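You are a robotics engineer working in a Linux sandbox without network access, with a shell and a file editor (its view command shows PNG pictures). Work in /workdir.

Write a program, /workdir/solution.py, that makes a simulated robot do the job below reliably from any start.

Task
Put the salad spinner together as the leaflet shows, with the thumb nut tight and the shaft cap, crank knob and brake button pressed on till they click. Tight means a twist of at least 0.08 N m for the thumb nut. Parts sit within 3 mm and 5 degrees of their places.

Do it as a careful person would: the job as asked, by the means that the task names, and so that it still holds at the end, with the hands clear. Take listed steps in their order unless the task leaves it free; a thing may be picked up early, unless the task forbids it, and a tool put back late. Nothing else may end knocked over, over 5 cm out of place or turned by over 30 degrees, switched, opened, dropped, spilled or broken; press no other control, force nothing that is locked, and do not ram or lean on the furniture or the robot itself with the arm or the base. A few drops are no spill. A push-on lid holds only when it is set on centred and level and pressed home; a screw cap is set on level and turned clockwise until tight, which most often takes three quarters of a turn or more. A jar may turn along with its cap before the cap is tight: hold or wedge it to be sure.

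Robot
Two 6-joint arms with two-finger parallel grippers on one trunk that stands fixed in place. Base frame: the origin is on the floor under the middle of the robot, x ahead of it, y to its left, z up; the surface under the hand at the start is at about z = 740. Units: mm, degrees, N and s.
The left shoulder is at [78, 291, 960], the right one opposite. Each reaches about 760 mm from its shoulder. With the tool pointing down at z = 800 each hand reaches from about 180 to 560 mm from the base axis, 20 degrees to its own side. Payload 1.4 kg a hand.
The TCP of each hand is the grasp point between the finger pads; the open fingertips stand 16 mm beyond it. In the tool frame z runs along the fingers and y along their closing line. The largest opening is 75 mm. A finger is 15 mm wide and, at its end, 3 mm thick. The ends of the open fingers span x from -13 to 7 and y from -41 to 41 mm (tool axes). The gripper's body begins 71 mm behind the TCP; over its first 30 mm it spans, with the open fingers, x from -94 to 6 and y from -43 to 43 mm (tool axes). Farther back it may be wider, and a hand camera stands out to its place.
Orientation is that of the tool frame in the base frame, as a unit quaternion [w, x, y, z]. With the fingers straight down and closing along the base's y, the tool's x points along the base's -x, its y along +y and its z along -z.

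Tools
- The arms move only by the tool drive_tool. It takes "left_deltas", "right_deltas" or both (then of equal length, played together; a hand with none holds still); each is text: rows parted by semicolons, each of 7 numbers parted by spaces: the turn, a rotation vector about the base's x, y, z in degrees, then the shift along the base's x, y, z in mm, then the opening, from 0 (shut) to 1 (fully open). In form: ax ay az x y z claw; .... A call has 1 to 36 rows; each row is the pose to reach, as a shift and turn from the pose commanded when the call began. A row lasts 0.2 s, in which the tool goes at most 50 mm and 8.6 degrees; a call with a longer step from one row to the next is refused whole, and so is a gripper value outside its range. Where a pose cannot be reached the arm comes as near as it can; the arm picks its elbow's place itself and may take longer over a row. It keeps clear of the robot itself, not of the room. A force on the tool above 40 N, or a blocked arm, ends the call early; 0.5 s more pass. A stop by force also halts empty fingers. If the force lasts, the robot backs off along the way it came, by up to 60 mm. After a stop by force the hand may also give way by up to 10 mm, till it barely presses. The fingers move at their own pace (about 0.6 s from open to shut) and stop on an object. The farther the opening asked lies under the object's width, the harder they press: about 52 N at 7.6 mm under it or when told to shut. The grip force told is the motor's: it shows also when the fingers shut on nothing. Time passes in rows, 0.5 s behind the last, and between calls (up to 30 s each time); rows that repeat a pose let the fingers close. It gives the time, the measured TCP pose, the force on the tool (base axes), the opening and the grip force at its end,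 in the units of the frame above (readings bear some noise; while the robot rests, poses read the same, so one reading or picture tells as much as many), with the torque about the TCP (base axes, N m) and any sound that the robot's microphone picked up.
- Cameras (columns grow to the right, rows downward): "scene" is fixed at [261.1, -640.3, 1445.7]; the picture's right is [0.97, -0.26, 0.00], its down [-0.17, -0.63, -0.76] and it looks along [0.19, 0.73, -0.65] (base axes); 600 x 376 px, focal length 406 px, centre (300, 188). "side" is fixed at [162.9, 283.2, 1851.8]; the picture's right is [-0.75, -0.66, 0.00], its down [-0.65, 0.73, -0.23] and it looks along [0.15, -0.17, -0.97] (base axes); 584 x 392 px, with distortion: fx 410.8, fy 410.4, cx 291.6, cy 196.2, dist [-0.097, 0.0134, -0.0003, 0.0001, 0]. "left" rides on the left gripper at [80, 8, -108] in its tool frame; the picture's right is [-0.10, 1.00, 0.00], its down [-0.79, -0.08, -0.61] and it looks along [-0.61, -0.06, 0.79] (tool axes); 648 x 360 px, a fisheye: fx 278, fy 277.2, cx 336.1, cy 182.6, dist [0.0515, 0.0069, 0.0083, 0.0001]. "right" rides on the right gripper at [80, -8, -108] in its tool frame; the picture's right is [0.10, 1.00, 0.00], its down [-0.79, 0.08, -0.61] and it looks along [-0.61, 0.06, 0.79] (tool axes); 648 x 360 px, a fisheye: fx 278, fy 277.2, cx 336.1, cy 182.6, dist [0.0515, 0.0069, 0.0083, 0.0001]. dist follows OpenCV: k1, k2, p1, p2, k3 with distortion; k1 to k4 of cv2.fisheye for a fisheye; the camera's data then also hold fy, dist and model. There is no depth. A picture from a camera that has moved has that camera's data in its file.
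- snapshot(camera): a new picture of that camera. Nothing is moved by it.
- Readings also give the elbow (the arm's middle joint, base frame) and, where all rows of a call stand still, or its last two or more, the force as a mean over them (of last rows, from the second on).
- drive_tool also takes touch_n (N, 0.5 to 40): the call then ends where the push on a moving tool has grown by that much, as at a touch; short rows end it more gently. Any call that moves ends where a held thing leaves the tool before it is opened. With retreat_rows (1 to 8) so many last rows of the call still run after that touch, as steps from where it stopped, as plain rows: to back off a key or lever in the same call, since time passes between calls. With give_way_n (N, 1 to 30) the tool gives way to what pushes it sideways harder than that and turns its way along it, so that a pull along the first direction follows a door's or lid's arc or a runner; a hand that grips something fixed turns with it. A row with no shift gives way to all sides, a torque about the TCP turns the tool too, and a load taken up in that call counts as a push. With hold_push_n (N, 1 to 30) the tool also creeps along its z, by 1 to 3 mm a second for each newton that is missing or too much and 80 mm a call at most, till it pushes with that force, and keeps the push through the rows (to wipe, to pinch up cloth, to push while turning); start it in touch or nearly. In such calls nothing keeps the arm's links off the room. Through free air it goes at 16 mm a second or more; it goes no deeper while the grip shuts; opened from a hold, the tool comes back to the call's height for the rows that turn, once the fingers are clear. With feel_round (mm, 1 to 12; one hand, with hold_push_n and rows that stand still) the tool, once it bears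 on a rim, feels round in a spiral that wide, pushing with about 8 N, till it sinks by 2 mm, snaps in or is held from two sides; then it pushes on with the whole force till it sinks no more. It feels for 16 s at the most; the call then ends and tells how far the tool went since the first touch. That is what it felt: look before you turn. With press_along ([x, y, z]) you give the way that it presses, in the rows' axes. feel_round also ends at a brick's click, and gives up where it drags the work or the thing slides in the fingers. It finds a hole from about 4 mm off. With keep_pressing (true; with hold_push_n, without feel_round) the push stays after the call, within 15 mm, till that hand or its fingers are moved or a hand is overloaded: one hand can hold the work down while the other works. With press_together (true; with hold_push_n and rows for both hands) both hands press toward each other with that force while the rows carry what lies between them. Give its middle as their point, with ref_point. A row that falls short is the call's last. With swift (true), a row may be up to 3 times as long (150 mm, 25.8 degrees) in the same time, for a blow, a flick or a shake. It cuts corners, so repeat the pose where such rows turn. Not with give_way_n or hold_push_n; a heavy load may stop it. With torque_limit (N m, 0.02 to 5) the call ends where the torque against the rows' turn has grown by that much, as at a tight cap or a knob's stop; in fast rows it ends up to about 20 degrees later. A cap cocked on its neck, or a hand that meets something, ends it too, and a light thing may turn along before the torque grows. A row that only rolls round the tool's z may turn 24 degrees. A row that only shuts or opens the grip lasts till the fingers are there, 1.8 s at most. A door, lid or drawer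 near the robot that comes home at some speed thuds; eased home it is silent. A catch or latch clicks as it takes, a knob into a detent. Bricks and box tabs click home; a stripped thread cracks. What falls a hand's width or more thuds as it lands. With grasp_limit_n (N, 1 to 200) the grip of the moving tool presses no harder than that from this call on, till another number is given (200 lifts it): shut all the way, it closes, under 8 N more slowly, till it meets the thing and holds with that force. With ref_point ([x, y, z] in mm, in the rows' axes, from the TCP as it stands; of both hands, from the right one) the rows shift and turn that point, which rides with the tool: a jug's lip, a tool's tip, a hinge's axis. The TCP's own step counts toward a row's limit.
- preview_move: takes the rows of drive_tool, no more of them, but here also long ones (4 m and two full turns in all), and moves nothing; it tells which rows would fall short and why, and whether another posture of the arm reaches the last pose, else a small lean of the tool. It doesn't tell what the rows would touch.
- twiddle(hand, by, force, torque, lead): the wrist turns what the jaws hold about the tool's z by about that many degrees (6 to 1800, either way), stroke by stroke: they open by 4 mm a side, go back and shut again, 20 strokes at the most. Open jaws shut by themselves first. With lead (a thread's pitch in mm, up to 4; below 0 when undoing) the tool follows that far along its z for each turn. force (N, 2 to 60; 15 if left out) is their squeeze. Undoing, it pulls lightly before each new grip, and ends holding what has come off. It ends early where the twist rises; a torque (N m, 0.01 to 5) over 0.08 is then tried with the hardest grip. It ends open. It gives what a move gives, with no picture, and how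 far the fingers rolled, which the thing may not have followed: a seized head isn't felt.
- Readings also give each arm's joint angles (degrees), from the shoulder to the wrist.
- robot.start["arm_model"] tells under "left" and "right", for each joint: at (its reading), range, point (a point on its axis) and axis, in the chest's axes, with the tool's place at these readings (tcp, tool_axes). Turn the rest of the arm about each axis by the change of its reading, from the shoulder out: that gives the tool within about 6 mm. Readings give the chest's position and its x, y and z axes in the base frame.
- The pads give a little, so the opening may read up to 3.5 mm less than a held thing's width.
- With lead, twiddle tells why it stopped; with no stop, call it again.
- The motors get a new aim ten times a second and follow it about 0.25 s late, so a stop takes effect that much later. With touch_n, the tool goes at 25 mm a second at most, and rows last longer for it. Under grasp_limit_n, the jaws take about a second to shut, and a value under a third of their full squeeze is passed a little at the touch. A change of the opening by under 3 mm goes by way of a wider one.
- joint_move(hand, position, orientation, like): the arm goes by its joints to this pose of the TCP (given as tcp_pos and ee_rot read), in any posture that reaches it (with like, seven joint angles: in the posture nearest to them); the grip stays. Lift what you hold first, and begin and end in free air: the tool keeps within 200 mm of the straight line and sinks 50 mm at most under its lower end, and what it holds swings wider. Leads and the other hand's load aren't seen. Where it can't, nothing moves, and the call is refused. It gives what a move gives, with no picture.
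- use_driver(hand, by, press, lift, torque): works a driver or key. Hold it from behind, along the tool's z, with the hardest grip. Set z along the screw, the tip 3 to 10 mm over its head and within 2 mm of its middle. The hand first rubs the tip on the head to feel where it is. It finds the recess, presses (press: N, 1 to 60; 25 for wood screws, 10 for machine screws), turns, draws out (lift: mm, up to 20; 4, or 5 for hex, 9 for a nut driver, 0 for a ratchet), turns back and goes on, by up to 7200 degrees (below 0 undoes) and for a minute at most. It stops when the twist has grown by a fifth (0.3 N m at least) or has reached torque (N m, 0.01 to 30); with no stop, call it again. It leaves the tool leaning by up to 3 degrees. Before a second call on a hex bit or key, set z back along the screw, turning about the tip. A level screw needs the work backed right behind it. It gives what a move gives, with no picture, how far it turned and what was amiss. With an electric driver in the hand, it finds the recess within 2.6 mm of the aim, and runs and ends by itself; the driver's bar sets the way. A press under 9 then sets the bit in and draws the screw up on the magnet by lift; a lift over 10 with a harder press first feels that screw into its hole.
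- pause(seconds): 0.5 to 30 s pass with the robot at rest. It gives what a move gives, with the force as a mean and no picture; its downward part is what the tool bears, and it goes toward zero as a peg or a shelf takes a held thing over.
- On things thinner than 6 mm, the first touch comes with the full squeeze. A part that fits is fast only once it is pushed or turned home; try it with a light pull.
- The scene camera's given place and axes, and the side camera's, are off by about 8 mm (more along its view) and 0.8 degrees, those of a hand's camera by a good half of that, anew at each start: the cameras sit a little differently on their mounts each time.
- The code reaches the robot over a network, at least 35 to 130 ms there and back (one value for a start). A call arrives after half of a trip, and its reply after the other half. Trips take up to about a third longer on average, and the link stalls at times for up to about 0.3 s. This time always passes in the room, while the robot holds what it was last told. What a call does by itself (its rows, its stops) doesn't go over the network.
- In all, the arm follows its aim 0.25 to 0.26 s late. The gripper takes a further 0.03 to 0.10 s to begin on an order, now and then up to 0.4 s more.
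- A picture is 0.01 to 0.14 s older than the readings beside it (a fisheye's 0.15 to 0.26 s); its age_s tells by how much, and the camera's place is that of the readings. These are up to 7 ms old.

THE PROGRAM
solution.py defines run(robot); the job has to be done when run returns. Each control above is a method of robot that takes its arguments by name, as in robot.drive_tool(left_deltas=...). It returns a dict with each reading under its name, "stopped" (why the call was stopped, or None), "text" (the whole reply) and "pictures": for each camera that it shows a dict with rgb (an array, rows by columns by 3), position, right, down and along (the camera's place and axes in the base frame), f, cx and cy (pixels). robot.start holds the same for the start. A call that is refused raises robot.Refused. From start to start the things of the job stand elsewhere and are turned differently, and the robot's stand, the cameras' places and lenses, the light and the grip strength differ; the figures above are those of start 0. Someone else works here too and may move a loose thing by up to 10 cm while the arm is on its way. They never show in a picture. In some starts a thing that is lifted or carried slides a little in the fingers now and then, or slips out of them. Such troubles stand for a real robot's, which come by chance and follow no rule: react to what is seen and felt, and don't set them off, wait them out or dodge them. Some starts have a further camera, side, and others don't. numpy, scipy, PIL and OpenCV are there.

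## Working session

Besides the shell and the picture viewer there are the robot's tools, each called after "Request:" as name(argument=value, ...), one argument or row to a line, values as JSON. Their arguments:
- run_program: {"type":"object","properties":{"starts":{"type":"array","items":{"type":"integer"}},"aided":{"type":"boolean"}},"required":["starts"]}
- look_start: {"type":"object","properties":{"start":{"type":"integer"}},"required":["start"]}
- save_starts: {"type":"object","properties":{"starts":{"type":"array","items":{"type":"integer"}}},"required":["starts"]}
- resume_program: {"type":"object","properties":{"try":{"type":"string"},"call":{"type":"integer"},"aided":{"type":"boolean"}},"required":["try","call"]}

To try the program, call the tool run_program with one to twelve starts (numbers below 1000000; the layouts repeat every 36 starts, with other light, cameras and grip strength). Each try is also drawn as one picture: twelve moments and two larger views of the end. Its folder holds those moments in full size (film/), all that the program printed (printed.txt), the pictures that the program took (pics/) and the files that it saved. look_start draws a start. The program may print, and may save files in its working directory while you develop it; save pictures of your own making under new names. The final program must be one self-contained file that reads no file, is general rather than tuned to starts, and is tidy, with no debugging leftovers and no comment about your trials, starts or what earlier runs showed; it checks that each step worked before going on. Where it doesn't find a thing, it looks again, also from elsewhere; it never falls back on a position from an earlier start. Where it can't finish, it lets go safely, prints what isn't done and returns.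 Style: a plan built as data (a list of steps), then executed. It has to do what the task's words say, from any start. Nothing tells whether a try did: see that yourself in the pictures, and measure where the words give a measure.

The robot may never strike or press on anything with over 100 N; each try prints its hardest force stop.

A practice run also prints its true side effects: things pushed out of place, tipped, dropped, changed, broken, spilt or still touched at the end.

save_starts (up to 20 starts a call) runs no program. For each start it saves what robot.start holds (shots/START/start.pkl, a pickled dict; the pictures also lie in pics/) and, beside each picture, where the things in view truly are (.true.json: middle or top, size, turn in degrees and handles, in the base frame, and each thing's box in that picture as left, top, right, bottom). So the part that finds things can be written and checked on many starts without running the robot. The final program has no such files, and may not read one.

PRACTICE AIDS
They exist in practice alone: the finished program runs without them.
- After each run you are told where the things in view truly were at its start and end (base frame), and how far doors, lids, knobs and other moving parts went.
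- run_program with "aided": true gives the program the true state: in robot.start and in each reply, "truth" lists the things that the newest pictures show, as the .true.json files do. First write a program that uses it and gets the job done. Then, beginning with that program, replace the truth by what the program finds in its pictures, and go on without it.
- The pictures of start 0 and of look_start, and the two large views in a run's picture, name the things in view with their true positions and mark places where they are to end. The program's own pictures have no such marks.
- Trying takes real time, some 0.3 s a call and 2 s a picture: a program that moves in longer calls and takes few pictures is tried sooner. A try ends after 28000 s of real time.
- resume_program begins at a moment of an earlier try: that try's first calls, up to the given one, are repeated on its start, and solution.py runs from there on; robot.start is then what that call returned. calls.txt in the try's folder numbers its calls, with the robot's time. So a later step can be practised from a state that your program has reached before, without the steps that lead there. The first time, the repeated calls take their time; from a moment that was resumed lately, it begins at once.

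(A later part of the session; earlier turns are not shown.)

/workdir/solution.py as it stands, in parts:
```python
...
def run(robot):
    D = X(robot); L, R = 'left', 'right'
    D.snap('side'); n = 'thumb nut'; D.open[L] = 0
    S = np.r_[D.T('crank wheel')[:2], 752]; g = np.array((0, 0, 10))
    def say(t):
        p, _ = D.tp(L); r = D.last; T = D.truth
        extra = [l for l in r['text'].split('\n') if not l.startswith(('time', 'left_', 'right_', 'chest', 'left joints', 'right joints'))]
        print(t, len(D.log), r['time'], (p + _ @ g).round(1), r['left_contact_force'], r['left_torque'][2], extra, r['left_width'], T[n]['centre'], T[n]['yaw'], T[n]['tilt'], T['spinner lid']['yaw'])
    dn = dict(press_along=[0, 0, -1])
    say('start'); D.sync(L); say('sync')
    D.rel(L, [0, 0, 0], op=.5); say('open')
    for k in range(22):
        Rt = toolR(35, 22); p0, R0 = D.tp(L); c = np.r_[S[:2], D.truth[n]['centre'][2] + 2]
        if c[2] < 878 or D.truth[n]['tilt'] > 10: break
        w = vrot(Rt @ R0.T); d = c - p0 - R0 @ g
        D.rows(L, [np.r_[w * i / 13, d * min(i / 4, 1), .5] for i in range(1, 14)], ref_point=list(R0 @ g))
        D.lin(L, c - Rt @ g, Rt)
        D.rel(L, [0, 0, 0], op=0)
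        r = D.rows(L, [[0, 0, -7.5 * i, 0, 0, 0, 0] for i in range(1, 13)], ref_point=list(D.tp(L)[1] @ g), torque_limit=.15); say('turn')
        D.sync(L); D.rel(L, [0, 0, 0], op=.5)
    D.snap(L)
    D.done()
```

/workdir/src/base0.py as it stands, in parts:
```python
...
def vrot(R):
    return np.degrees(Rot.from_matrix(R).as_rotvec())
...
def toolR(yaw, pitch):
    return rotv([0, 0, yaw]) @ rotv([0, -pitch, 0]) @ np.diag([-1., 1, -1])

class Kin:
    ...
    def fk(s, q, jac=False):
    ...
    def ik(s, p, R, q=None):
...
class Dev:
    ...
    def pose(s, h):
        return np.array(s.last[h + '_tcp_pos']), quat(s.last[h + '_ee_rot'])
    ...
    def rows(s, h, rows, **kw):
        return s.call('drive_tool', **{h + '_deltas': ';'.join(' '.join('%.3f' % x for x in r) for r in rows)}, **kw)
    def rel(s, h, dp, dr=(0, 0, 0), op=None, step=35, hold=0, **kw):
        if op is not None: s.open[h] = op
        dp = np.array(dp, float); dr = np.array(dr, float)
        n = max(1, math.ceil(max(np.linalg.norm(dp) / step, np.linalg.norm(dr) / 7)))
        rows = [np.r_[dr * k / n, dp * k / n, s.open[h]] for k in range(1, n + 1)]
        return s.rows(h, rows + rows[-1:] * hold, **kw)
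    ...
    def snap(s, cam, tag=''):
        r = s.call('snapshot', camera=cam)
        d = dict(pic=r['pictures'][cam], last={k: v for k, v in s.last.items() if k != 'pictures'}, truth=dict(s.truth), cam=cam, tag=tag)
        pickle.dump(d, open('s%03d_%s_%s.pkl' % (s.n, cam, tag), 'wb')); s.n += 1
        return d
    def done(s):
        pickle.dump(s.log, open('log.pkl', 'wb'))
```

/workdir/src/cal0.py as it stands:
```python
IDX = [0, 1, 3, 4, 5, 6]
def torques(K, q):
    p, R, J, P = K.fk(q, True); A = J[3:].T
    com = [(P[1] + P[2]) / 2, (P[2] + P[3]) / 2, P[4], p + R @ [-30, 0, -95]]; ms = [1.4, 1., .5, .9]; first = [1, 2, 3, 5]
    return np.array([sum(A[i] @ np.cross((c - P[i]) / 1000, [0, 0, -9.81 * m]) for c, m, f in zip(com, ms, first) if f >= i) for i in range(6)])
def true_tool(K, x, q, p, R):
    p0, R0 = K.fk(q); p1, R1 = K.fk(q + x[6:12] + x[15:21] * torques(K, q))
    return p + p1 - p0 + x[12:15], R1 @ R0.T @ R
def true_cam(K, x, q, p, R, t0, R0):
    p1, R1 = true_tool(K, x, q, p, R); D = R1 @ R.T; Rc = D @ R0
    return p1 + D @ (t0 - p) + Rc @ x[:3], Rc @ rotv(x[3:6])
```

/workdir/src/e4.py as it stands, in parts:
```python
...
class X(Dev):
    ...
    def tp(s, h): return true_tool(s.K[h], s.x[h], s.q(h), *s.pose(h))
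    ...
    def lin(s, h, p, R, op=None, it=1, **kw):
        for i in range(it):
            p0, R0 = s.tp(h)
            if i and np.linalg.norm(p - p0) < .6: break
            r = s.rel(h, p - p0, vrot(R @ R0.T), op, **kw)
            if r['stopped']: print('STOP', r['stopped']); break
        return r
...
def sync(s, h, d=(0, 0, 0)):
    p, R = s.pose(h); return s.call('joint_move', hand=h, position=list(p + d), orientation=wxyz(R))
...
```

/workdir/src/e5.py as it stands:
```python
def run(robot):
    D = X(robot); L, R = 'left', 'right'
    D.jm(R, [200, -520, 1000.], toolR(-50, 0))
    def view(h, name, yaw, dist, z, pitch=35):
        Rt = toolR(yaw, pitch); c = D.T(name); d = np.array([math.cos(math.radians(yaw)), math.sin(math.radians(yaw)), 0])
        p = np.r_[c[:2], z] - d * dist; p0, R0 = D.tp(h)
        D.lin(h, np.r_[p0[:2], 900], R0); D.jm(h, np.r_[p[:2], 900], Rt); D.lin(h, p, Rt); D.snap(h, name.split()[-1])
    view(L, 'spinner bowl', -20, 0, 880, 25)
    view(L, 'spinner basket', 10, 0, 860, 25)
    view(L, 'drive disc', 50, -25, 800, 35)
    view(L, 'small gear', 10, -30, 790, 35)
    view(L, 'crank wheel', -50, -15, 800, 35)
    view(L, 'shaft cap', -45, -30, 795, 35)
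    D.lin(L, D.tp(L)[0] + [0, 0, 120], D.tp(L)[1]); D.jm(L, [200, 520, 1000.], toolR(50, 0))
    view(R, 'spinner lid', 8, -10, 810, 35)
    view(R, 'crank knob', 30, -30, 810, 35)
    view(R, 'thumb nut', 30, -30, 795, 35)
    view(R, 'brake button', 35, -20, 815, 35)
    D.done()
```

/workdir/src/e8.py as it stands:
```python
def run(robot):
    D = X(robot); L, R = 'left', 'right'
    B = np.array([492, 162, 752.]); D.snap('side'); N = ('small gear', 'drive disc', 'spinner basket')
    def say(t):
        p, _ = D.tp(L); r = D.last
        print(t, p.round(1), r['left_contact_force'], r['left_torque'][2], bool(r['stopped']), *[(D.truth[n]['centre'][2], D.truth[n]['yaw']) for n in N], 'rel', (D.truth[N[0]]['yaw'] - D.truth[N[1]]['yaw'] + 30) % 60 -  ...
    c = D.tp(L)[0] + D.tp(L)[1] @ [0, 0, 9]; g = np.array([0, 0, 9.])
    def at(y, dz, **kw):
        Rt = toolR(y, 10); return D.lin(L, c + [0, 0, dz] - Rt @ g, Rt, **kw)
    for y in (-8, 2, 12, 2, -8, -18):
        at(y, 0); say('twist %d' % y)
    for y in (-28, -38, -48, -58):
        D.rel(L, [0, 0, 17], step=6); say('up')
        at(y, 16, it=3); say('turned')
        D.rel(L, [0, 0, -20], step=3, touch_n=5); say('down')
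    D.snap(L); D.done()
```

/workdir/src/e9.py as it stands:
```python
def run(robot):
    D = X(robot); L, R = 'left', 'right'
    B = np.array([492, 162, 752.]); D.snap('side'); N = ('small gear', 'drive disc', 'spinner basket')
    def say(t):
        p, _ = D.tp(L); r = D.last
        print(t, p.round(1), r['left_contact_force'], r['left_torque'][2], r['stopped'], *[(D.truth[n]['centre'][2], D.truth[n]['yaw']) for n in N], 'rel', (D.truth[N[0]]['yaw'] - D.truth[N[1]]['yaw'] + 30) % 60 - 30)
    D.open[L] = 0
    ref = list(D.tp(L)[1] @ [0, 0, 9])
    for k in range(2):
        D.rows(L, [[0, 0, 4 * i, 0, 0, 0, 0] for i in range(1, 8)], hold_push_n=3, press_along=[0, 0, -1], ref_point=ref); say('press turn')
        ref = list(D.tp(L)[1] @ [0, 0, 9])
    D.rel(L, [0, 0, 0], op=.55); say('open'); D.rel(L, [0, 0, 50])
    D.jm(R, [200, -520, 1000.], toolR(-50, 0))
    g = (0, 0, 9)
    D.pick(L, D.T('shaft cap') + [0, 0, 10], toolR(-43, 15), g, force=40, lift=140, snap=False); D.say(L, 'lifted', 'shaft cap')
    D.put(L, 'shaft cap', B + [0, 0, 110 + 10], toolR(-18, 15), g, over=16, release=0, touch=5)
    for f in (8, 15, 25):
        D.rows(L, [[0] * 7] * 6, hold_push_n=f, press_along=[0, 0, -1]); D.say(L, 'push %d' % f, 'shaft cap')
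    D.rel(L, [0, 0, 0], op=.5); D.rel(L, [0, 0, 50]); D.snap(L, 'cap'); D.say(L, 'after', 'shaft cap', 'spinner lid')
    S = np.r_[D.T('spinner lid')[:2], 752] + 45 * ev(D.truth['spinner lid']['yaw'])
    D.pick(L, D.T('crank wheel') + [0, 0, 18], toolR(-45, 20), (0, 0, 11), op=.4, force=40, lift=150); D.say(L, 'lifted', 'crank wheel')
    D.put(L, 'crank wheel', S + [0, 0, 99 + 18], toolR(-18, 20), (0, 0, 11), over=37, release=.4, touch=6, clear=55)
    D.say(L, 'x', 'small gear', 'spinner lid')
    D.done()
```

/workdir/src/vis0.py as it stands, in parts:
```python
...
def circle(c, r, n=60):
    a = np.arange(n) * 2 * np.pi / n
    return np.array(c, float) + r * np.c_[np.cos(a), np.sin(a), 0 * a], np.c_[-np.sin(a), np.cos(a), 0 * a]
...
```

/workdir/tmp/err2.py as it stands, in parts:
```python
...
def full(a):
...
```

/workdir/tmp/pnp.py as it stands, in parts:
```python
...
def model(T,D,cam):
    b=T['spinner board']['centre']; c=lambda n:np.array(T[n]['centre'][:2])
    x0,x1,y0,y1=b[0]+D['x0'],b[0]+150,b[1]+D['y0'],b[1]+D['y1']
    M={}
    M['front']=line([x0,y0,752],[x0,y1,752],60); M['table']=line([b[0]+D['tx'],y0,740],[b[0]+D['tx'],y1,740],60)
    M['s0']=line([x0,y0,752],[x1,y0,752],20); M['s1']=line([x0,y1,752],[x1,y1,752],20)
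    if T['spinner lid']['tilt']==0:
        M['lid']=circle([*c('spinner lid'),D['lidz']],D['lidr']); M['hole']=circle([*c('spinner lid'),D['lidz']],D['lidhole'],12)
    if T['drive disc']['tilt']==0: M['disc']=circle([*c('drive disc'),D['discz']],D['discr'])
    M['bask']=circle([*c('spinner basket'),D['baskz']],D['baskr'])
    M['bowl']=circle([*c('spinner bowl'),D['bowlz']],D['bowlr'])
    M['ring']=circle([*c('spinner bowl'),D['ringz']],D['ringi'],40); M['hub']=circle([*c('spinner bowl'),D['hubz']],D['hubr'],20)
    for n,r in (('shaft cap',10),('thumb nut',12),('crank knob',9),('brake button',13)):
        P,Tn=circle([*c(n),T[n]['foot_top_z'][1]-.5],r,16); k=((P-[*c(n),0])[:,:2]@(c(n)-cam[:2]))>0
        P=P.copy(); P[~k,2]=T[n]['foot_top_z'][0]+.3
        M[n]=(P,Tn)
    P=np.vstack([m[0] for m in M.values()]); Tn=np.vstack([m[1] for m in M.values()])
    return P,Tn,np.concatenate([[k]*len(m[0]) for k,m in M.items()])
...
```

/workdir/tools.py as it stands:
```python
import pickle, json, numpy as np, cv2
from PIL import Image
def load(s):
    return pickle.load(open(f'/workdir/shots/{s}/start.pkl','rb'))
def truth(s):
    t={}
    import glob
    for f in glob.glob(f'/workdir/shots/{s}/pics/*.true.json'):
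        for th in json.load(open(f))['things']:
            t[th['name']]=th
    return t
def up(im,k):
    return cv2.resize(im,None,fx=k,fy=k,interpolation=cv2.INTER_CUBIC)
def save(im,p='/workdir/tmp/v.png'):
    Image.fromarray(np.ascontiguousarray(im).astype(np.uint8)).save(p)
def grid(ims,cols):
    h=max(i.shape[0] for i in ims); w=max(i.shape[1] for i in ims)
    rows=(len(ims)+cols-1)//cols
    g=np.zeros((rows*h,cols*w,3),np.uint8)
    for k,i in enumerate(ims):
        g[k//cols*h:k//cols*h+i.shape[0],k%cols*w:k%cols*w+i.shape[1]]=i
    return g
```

```bash
cd /workdir
tail -3 runs/018_start0/calls.txt
cat > src/e13.py <<'EOF'
def run(robot):
    D = X(robot); L, R = 'left', 'right'
    D.snap('side'); n = 'thumb nut'
    S = np.r_[D.T('crank wheel')[:2], 752]; g = np.array((0, 0, 10))
    def say(t):
        p, _ = D.tp(L); r = D.last; T = D.truth
        extra = [l[:60] for l in r['text'].split('\n') if not l.startswith(('time', 'left_', 'right_', 'chest', 'left joints', 'right joints'))]
        print(t, len(D.log), (p + _ @ g).round(1), r['left_contact_force'], r['left_torque'][2], extra, r['left_grip_force'], T[n]['centre'], T[n]['yaw'], T[n]['tilt'], T['spinner lid']['yaw'], T['crank wheel']['yaw'])
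    dn = dict(press_along=[0, 0, -1]); stops = 0
    for k in range(14):
        Rt = toolR(35, 22); p0, R0 = D.tp(L); c = np.r_[D.truth[n]['centre'][:2], D.truth[n]['centre'][2] + 3]
        if c[2] < 878 or D.truth[n]['tilt'] > 10: break
        w = vrot(Rt @ R0.T); d = c - p0 - R0 @ g
        D.rows(L, [np.r_[w * i / 13, d * min(i / 4, 1), .5] for i in range(1, 14)], ref_point=list(R0 @ g))
        D.lin(L, c - Rt @ g, Rt)
        f, tq = [(10, .15), (10, .15), (10, .5), (20, .25), (20, 1), (50, 1), (50, 2), (50, 2)][min(stops, 7)]
        D.rel(L, [0, 0, 0], op=0, grasp_limit_n=f); y0 = D.truth[n]['yaw']
        r = D.rows(L, [[0, 0, -7.5 * i, 0, 0, 0, 0] for i in range(1, 13)], ref_point=list(D.tp(L)[1] @ g), torque_limit=tq, hold_push_n=2, **dn); say('turn %d %.2f' % (f, tq))
        if r['stopped'] or stops or (y0 - D.truth[n]['yaw']) % 360 < 60: stops += 1
        D.sync(L); D.rel(L, [0, 0, 0], op=.5)
        if stops > 7: break
    D.done()
EOF
cat src/base0.py src/cal0.py src/e4.py src/e13.py > solution.py
cat > tmp/lay.py <<'EOF'
from tools import *
RAD={'spinner bowl':(89,(90,90,200)),'spinner basket':(79,(0,150,0)),'drive disc':(79,(220,200,0)),'spinner lid':(94,(230,230,230)),'small gear':(15,(255,0,0)),'crank wheel':(35,(200,0,0)),'shaft cap':(10,(0,255,0)),'thumb nut':(12,(0,0,0)),'crank knob':(9,(255,255,255)),'brake button':(13,(255,130,0))}
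ims=[];k=.25
for s in range(36):
    T=truth(s); im=np.full((160,320,3),110,np.uint8); f=lambda x,y:(int((700-y)*k),int((780-x)*k))
    b=T['spinner board']['centre']; cv2.rectangle(im,f(b[0]-164,b[1]-429),f(b[0]+165,b[1]+429),(160,130,90),-1)
    for y in(300,-300):
        for r in(455,545): cv2.circle(im,f(60,y),int(r*k),(0,255,255) if r<500 else (0,120,160),1)
    for n,(r,c) in RAD.items():
        if n in T: cv2.circle(im,f(*T[n]['centre'][:2]),max(2,int(r*k)),c,-1)
    cv2.putText(im,str(s),(2,12),0,.45,(255,255,255)); ims.append(im)
save(grid(ims,6))
EOF
python tmp/lay.py
```

```text
343 510.0 s joint_move
344 511.2 s drive_tool
345 511.3 s snapshotTraceback (most recent call last):
  File "/workdir/tmp/lay.py", line 6, in <module>
    b=T['spinner board']['centre']; cv2.rectangle(im,f(b[0]-164,b[1]-429),f(b[0]+165,b[1]+429),(160,130,90),-1)
      ~^^^^^^^^^^^^^^^^^
KeyError: 'spinner board'
```

Request:
resume_program(
  try="runs/018_start0",
  call=344,
  aided=true,
)

```text
start 0: the program ran to its end; ended at 613 s after 55 calls; force stops 0; side effects: none; picture: runs/019_start0/film.png
truly, at the start (base frame, mm): spinner basket middle [507.0, 367.0, 790.0], turned -90.0 degrees; drive disc middle [327.0, 518.0, 773.0], turned -177.0 degrees; spinner lid middle [482.0, -200.0, 773.0], turned -83.0 degrees; small gear middle [296.0, 314.0, 758.0], turned 37.0 degrees; crank wheel middle [285.0, 71.0, 764.0], turned 42.0 degrees; shaft cap middle [381.0, -3.0, 760.0], turned 55.0 degrees; thumb nut middle [287.0, -163.0, 760.0], turned 10.0 degrees; crank knob middle [477.0, -69.0, 768.0], turned 129.0 degrees; brake button middle [526.0, -7.0, 759.0], turned -41.0 degrees; spinner bowl middle [492.0, 162.0, 799.0], turned -90.0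 degrees; spinner board middle [447.0, 162.0, 759.0], turned -90.0 degrees
truly, at the end (base frame, mm): spinner basket middle [507.0, 130.0, 798.0], turned -172.0 degrees; spinner lid middle [506.0, 131.0, 860.0], turned 94.0 degrees; small gear middle [507.0, 130.0, 856.0], turned -60.0 degrees; crank wheel middle [503.0, 177.0, 863.0], turned 115.0 degrees; shaft cap middle [507.0, 130.0, 871.0], turned 2.0 degrees; thumb nut middle [503.0, 176.0, 880.0], turned -155.0 degrees; crank knob middle [477.0, -69.0, 768.0], turned 129.0 degrees; brake button middle [526.0, -7.0, 759.0], turned -41.0 degrees; spinner bowl middle [507.0, 130.0, 799.0], turned -163.0 degrees; spinner board middle [447.0, 162.0, 759.0], turned -90.0 degrees; spinner leaflet middle [785.0, 289.0, 873.0], turned -77.0 degrees
turn 10 0.15 5 [534.7 149.4 876.8] [0.4, 0.8, 3.7] 0.08 [] 7.5 [537.0, 147.0, 880.0] 120.0 0 -18.0 70.0
turn 10 0.15 11 [539.3 141.1 874.3] [2.7, -2.2, 3.7] 0.09 [] 11.5 [536.0, 144.0, 880.0] 90.0 0 -23.0 63.0
turn 10 0.15 17 [537.4 133.8 873.4] [-0.6, -2.5, 3.5] 0.16 [] 9.6 [533.0, 138.0, 880.0] 81.0 0 -32.0 50.0
turn 10 0.50 23 [533.4 128.3 875.8] [-0.8, -1.6, 4.8] 0.06 [] 7.9 [528.0, 133.0, 880.0] 71.0 0 -40.0 38.0
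turn 20 0.25 29 [521.3 124.3 876.8] [-5.7, -0.3, 1.3] 0.24 [] 21.2 [519.0, 124.0, 880.0] 55.0 0 -57.0 17.0
turn 20 1.00 35 [511.9 116.3 876.1] [-5.6, 0.3, 3.7] 0.05 [] 22.9 [508.0, 119.0, 880.0] 38.0 0 -73.0 -6.0
turn 50 1.00 41 [489.8 148.8 875.5] [-0.1, 1.6, 5.0] 0.65 [] 52.2 [491.0, 150.0, 880.0] -24.0 0 -135.0 -79.0
turn 50 2.00 47 [480.8 174.5 877.6] [-5.1, 2.8, 3.7] 0.38 [] 51.8 [478.0, 181.0, 880.0] -67.0 1 -178.0 -138.0
turn 50 2.00 53 [500.  176.8 878.2] [-1.2, -1.1, 0.5] 0.18 [] 51.8 [503.0, 177.0, 880.0] -155.0 1 94.0 116.0
```

View /workdir/tmp/v.png

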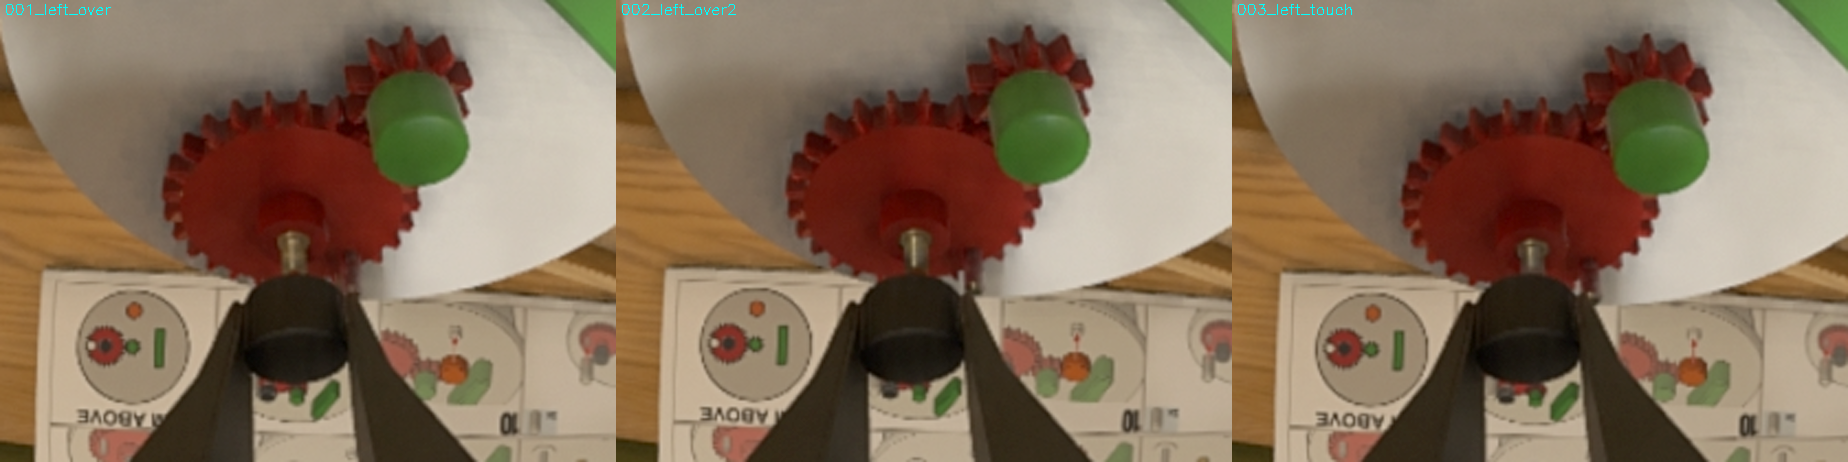

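```bash
cd /workdir
sed -i "s/b=T\['spinner board'\]\['centre'\]/b=np.array(T['spinner bowl']['centre'])-[45,0,0]/" tmp/lay.py && python tmp/lay.py
```

```text
Traceback (most recent call last):
  File "/workdir/tmp/lay.py", line 6, in <module>
    b=np.array(T['spinner bowl']['centre'])-[45,0,0]; cv2.rectangle(im,f(b[0]-164,b[1]-429),f(b[0]+165,b[1]+429),(160,130,90),-1)
               ~^^^^^^^^^^^^^^^^
KeyError: 'spinner bowl'
```

View /workdir/tmp/v.png

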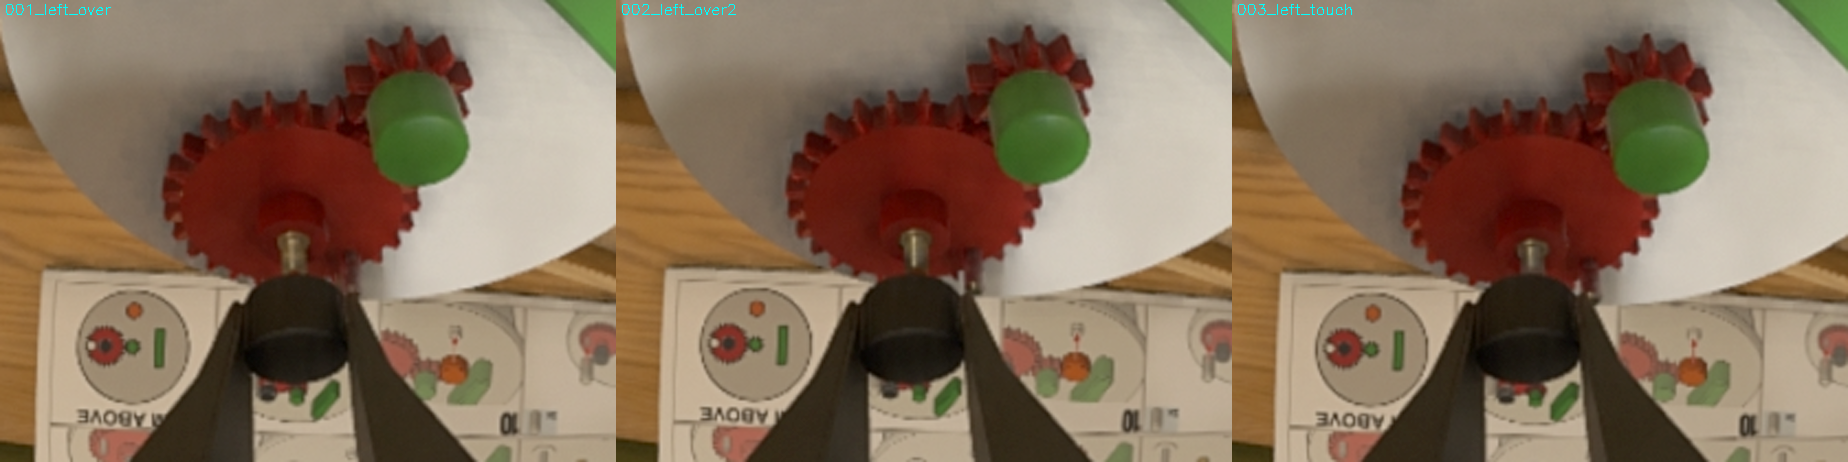

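```bash
cd /workdir && python - <<'EOF'
s=open('tmp/lay.py').read()
s=s.replace("b=np.array(T['spinner bowl']['centre'])-[45,0,0];","b=np.array(T['spinner bowl']['centre'])-[45,0,0] if 'spinner bowl' in T else T.get('spinner board',{'centre':[0,0]})['centre'];")
open('tmp/lay.py','w').write(s)
EOF
python tmp/lay.py && echo ok
```

```text
ok
```

View /workdir/tmp/v.png

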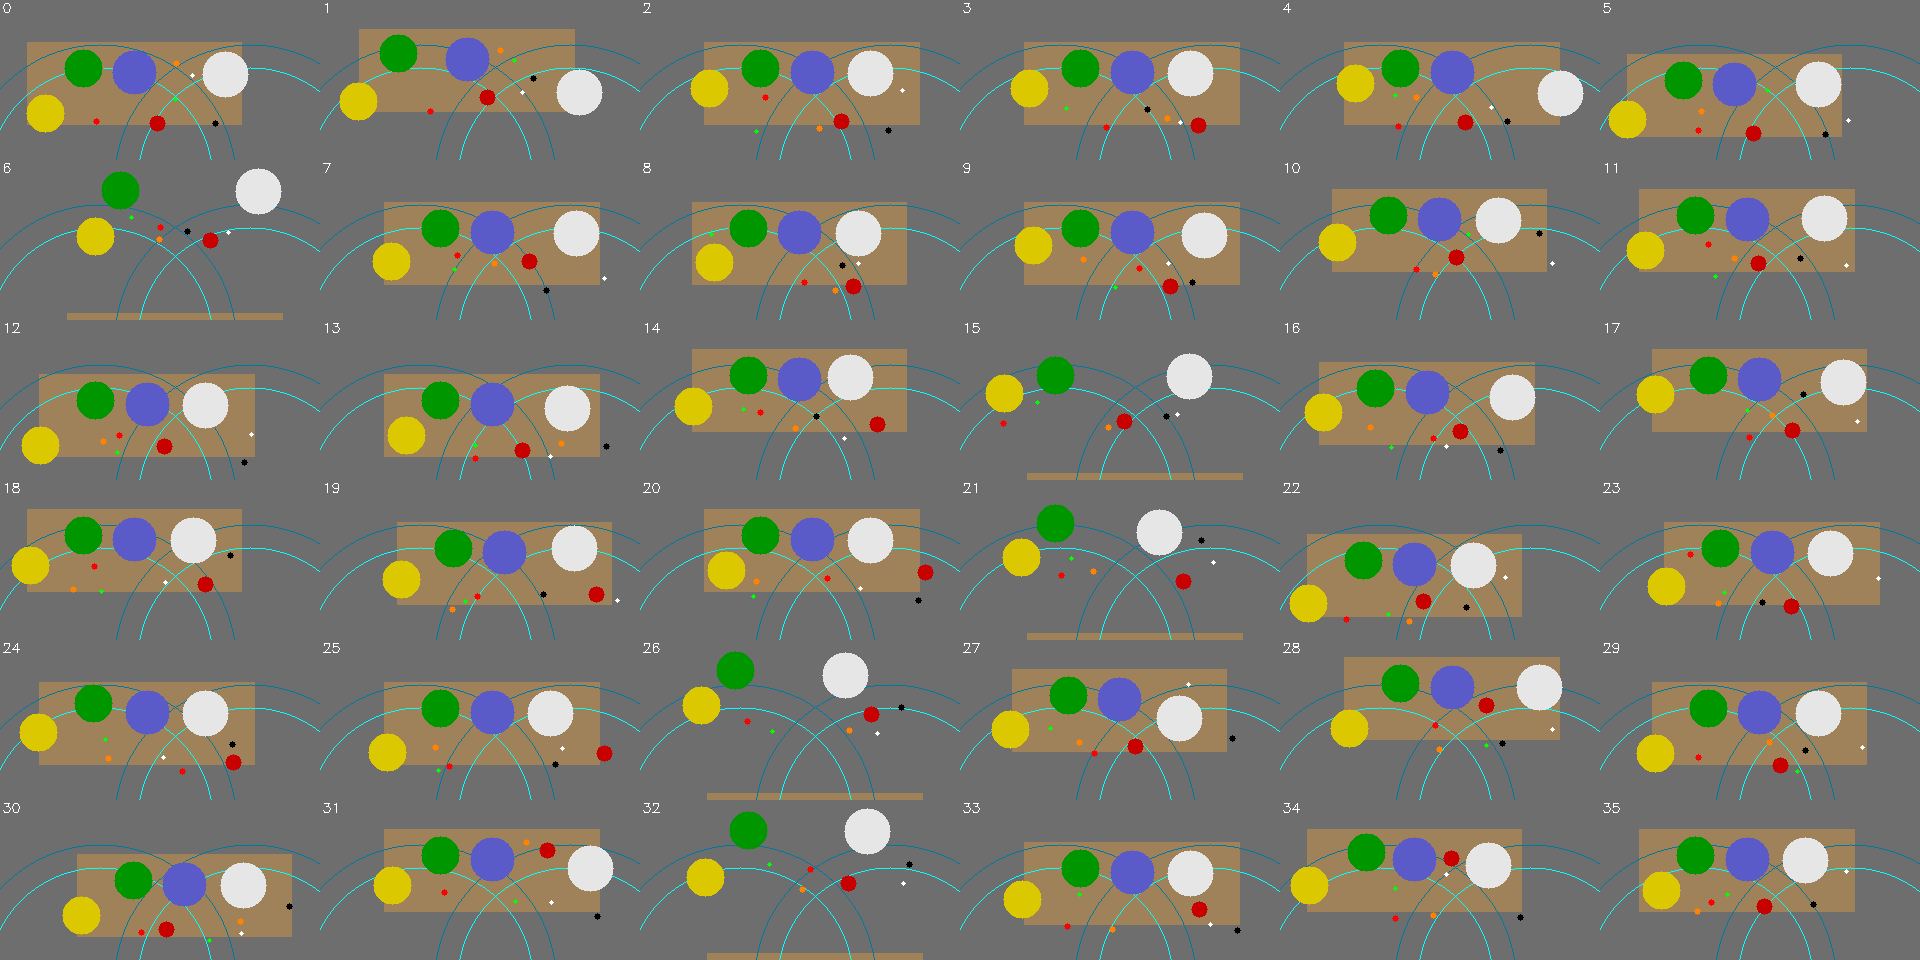

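```bash
cd /workdir
python - <<'EOF'
import sys; sys.path.insert(0,'src')
from base0 import *
from tools import *
np.set_printoptions(precision=1,suppress=True,linewidth=200)
st=load(0); K=Kin(st['arm_model']['left'],np.array(st['chest position']))
print(K.rng.T, K.q0); print(K.pt, K.ax, K.p0)
print(load(5)['arm_model']['left']['point'])
for p,y,t in [((230,y0,z),yw,t) for y0,yw in((300,0),(120,-20),(480,20)) for z in (950,1020) for t in(0,-15,-30)]:
    q,e=K.ik(np.array(p,float),toolR(y,t)); print(p,y,t,q,round(e,1))
EOF
sed -n 1,60p src/e2.py
```

```text
[[-148.  -88.    2.  -88.    2. -118.]
 [ 173.  118.  175.   88.  178.  118.]] [25.4  6.2 94.2 79.5 89.7 25.5]
[[  60.1  299.9  919.1]
 [  78.2  291.3  960. ]
 [ 104.1  279.  1222.4]
 [ 331.6  170.9 1237.1]
 [ 367.3  154.  1163.2]
 [ 331.6  170.7 1127.8]] [[ 0.   0.  -1. ]
 [ 0.4  0.9  0. ]
 [ 0.4  0.9  0. ]
 [ 0.4  0.9  0. ]
 [ 0.9 -0.4  0. ]
 [ 0.   0.   1. ]] [287.4 169.9 996.9]
[[60.0, 300.0, -40.9], [78.3, 292.0, 0.0], [78.3, 292.0, 0.0], [94.7, 284.8, 263.4], [321.8, 185.4, 310.4], [358.1, 169.6, 236.4], [321.9, 185.4, 201.1]]
(230, 300, 950) 0 0 [ -0.  -12.4 122.5  70.   90.   -0. ] 0.0
(230, 300, 950) 0 -15 [ -0.    1.7 114.2  79.1  90.   -0. ] 0.0
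(230, 300, 950) 0 -30 [ -0.   15.  106.9  88.   90.   -0. ] 0.1
(230, 300, 1020) 0 0 [ -0.  -12.  106.1  85.8  90.   -0. ] 0.0
(230, 300, 1020) 0 -15 [-0.   0.8 98.7 88.  90.  -0. ] 38.9
(230, 300, 1020) 0 -30 [-0.  13.4 90.3 88.  90.  -0. ] 95.0
(230, 120, 950) -20 0 [ 42.7   3.8 107.5  68.7  90.   22.7] 0.0
(230, 120, 950) -20 -15 [39.9 16.6 96.7 80.8 85.  19.3] 0.0
(230, 120, 950) -20 -30 [37.9 29.3 86.5 88.  81.1 15.7] 25.6
(230, 120, 1020) -20 0 [42.7  3.9 91.5 84.6 90.  22.7] 0.0
(230, 120, 1020) -20 -15 [39.9 16.4 80.3 88.  84.9 19.3] 48.4
(230, 120, 1020) -20 -30 [37.9 31.1 62.1 88.  81.1 15.7] 141.6
(230, 480, 950) 20 0 [-42.7   3.8 107.5  68.7  90.  -22.7] 0.0
(230, 480, 950) 20 -15 [-39.9  16.6  96.7  80.8  95.1 -19.3] 0.0
(230, 480, 950) 20 -30 [-38.   29.3  86.4  88.   98.9 -15.7] 25.7
(230, 480, 1020) 20 0 [-42.7   3.9  91.4  84.7  90.  -22.7] 0.0
(230, 480, 1020) 20 -15 [-39.9  16.4  80.3  88.   95.1 -19.3] 48.5
(230, 480, 1020) 20 -30 [-38.   31.1  62.   88.   98.9 -15.7] 141.8
def jmove(D, K, h, p, R):
    q0 = np.array(D.last[h + '_joint angles'])[[0, 1, 3, 4, 5, 6]]
    q1, e = K.ik(p, R)
    p0, R0 = K.fk(q0)
    for n in range(2, 37):
        P = [K.fk(q0 + (q1 - q0) * (1 - math.cos(math.pi * k / n)) / 2) for k in range(n + 1)]
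        if all(np.linalg.norm(a[0] - b[0]) < 46 and np.linalg.norm(vrot(a[1] @ b[1].T)) < 8.2 for a, b in zip(P, P[1:])): break
    rows = [np.r_[vrot(b @ R0.T), a - p0, 1] for a, b in P[1:]]
    return D.rows(h, rows + rows[-1:] * min(2, 36 - n))

def run(robot):
    D = Dev(robot)
    chest = np.array(robot.start['chest position'])
    K = {h: Kin(robot.start['arm_model'][h], chest) for h in ('left', 'right')}
    pickle.dump({k: v for k, v in robot.start.items()}, open('start.pkl', 'wb'))
    B = np.array(D.truth['spinner bowl']['centre'])
    rng = np.random.default_rng(1)
    park = {'left': (np.array([200, 520, 1000.]), toolR(50, 0)), 'right': (np.array([200, -520, 1000.]), toolR(-50, 0))}
    jmove(D, K['right'], 'right', *park['right'])
    for h, sg in (('left', 1), ('right', -1)):
        n = 0
        while n < 30:
            p = np.array([rng.uniform(260, B[0] + 40), sg * rng.uniform(-60, 480), rng.uniform(900, 1000)])
            yaw = math.degrees(math.atan2(p[1] - sg * 300, p[0] - 60)) + rng.uniform(-90, 90)
            R = toolR(yaw, rng.uniform(-25, 35)) @ rotv([rng.uniform(-15, 15), 0, 0])
            q, e = K[h].ik(p, R)
            if e > .5 or q[2] < 32 or np.any(np.minimum(q - K[h].rng[:, 0], K[h].rng[:, 1] - q) < 5): continue
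            c = p + R @ [80, 0, -108]; a = R @ [-.61, 0, .79]; g = c + a * (752 - c[2]) / a[2]
            if a[2] > -.45 or abs(g[0] - B[0] + 20) > 200 or abs(g[1] - B[1]) > 330: continue
            r = jmove(D, K[h], h, p, R)
            print(h, n, np.round(np.array(r[h + '_tcp_pos']) - p, 1), np.round(np.array(r[h + '_joint angles'])[[0, 1, 3, 4, 5, 6]] - q, 1), r['stopped'])
            D.snap(h, 'cal'); n += 1
        jmove(D, K[h], h, *park[h])
    D.done()
```

```bash
cd /workdir && cat > src/e14.py <<'EOF'
def jmove(D, K, h, p, R):
    q0 = np.array(D.last[h + '_joint angles'])[[0, 1, 3, 4, 5, 6]]
    q1, e = K.ik(np.array(p, float), R)
    if e > 1 or q1[2] < 20: return False
    p0, R0 = K.fk(q0)
    for n in range(2, 35):
        P = [K.fk(q0 + (q1 - q0) * (1 - math.cos(math.pi * k / n)) / 2) for k in range(n + 1)]
        if all(np.linalg.norm(a[0] - b[0]) < 44 and np.linalg.norm(vrot(a[1] @ b[1].T)) < 8 for a, b in zip(P, P[1:])): break
    rows = [np.r_[vrot(b @ R0.T), a - p0, 1] for a, b in P[1:]]
    r = D.rows(h, rows + rows[-1:] * 2)
    if r['stopped']: print(r['stopped'])
    return True

def run(robot):
    D = Dev(robot); chest = np.array(robot.start['chest position'])
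    K = {h: Kin(robot.start['arm_model'][h], chest) for h in ('left', 'right')}
    pickle.dump(dict(robot.start), open('start.pkl', 'wb'))
    park = {'left': (np.array([200, 520, 1000.]), toolR(50, 0)), 'right': (np.array([200, -520, 1000.]), toolR(-50, 0))}
    jmove(D, K['right'], 'right', *park['right'])
    for h, sg in (('left', 1), ('right', -1)):
        for x, y, z, yaw, pitch in ((240, 470, 960, 15, -20), (240, 270, 960, -10, -20), (240, 90, 950, -35, -15), (380, 120, 980, 25, 5), (400, 380, 980, -40, -5), (480, 250, 940, -15, 25)):
            if jmove(D, K[h], h, (x, sg * y, z), toolR(sg * yaw, pitch)): D.snap(h, 'survey')
            else: print('no', x, y, z)
        for n in ('small gear', 'crank wheel', 'shaft cap', 'thumb nut', 'crank knob', 'brake button', 'drive disc', 'spinner lid', 'spinner basket'):
            if n not in D.truth: print('unseen', n); continue
            c = np.array(D.truth[n]['centre'])
            if (c[1] > 0) != (sg > 0): continue
            d = c[:2] - [60, sg * 300]; yaw = math.degrees(math.atan2(d[1], d[0])); odd = D.truth[n]['tilt'] > 25
            big = n in ('drive disc', 'spinner lid', 'spinner basket')
            for dy, pitch in ((0, 10),) + (() if big else ((50, -15),)) + (((-60, 15), (80, 15)) if odd else ()):
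                for extra in range(0, 50, 10):
                    R = toolR(yaw + dy, pitch + extra); p = c + [0, 0, 85 if big else 65]
                    if K[h].ik(p, R)[1] < .5 and K[h].ik(p, R)[0][2] > 25: break
                p0 = D.pose(h)[0]
                if np.linalg.norm((p - p0)[:2]) > 30:
                    if p0[2] < 900: D.rel(h, [0, 0, 905 - p0[2]])
                    jmove(D, K[h], h, np.r_[p[:2], 905], R)
                if jmove(D, K[h], h, p, R): D.snap(h, n.split()[-1])
        D.rel(h, [0, 0, 90]); jmove(D, K[h], h, *park[h])
    D.done()
EOF
cat src/base0.py src/e14.py > solution.py
```

```text
(no output)
```

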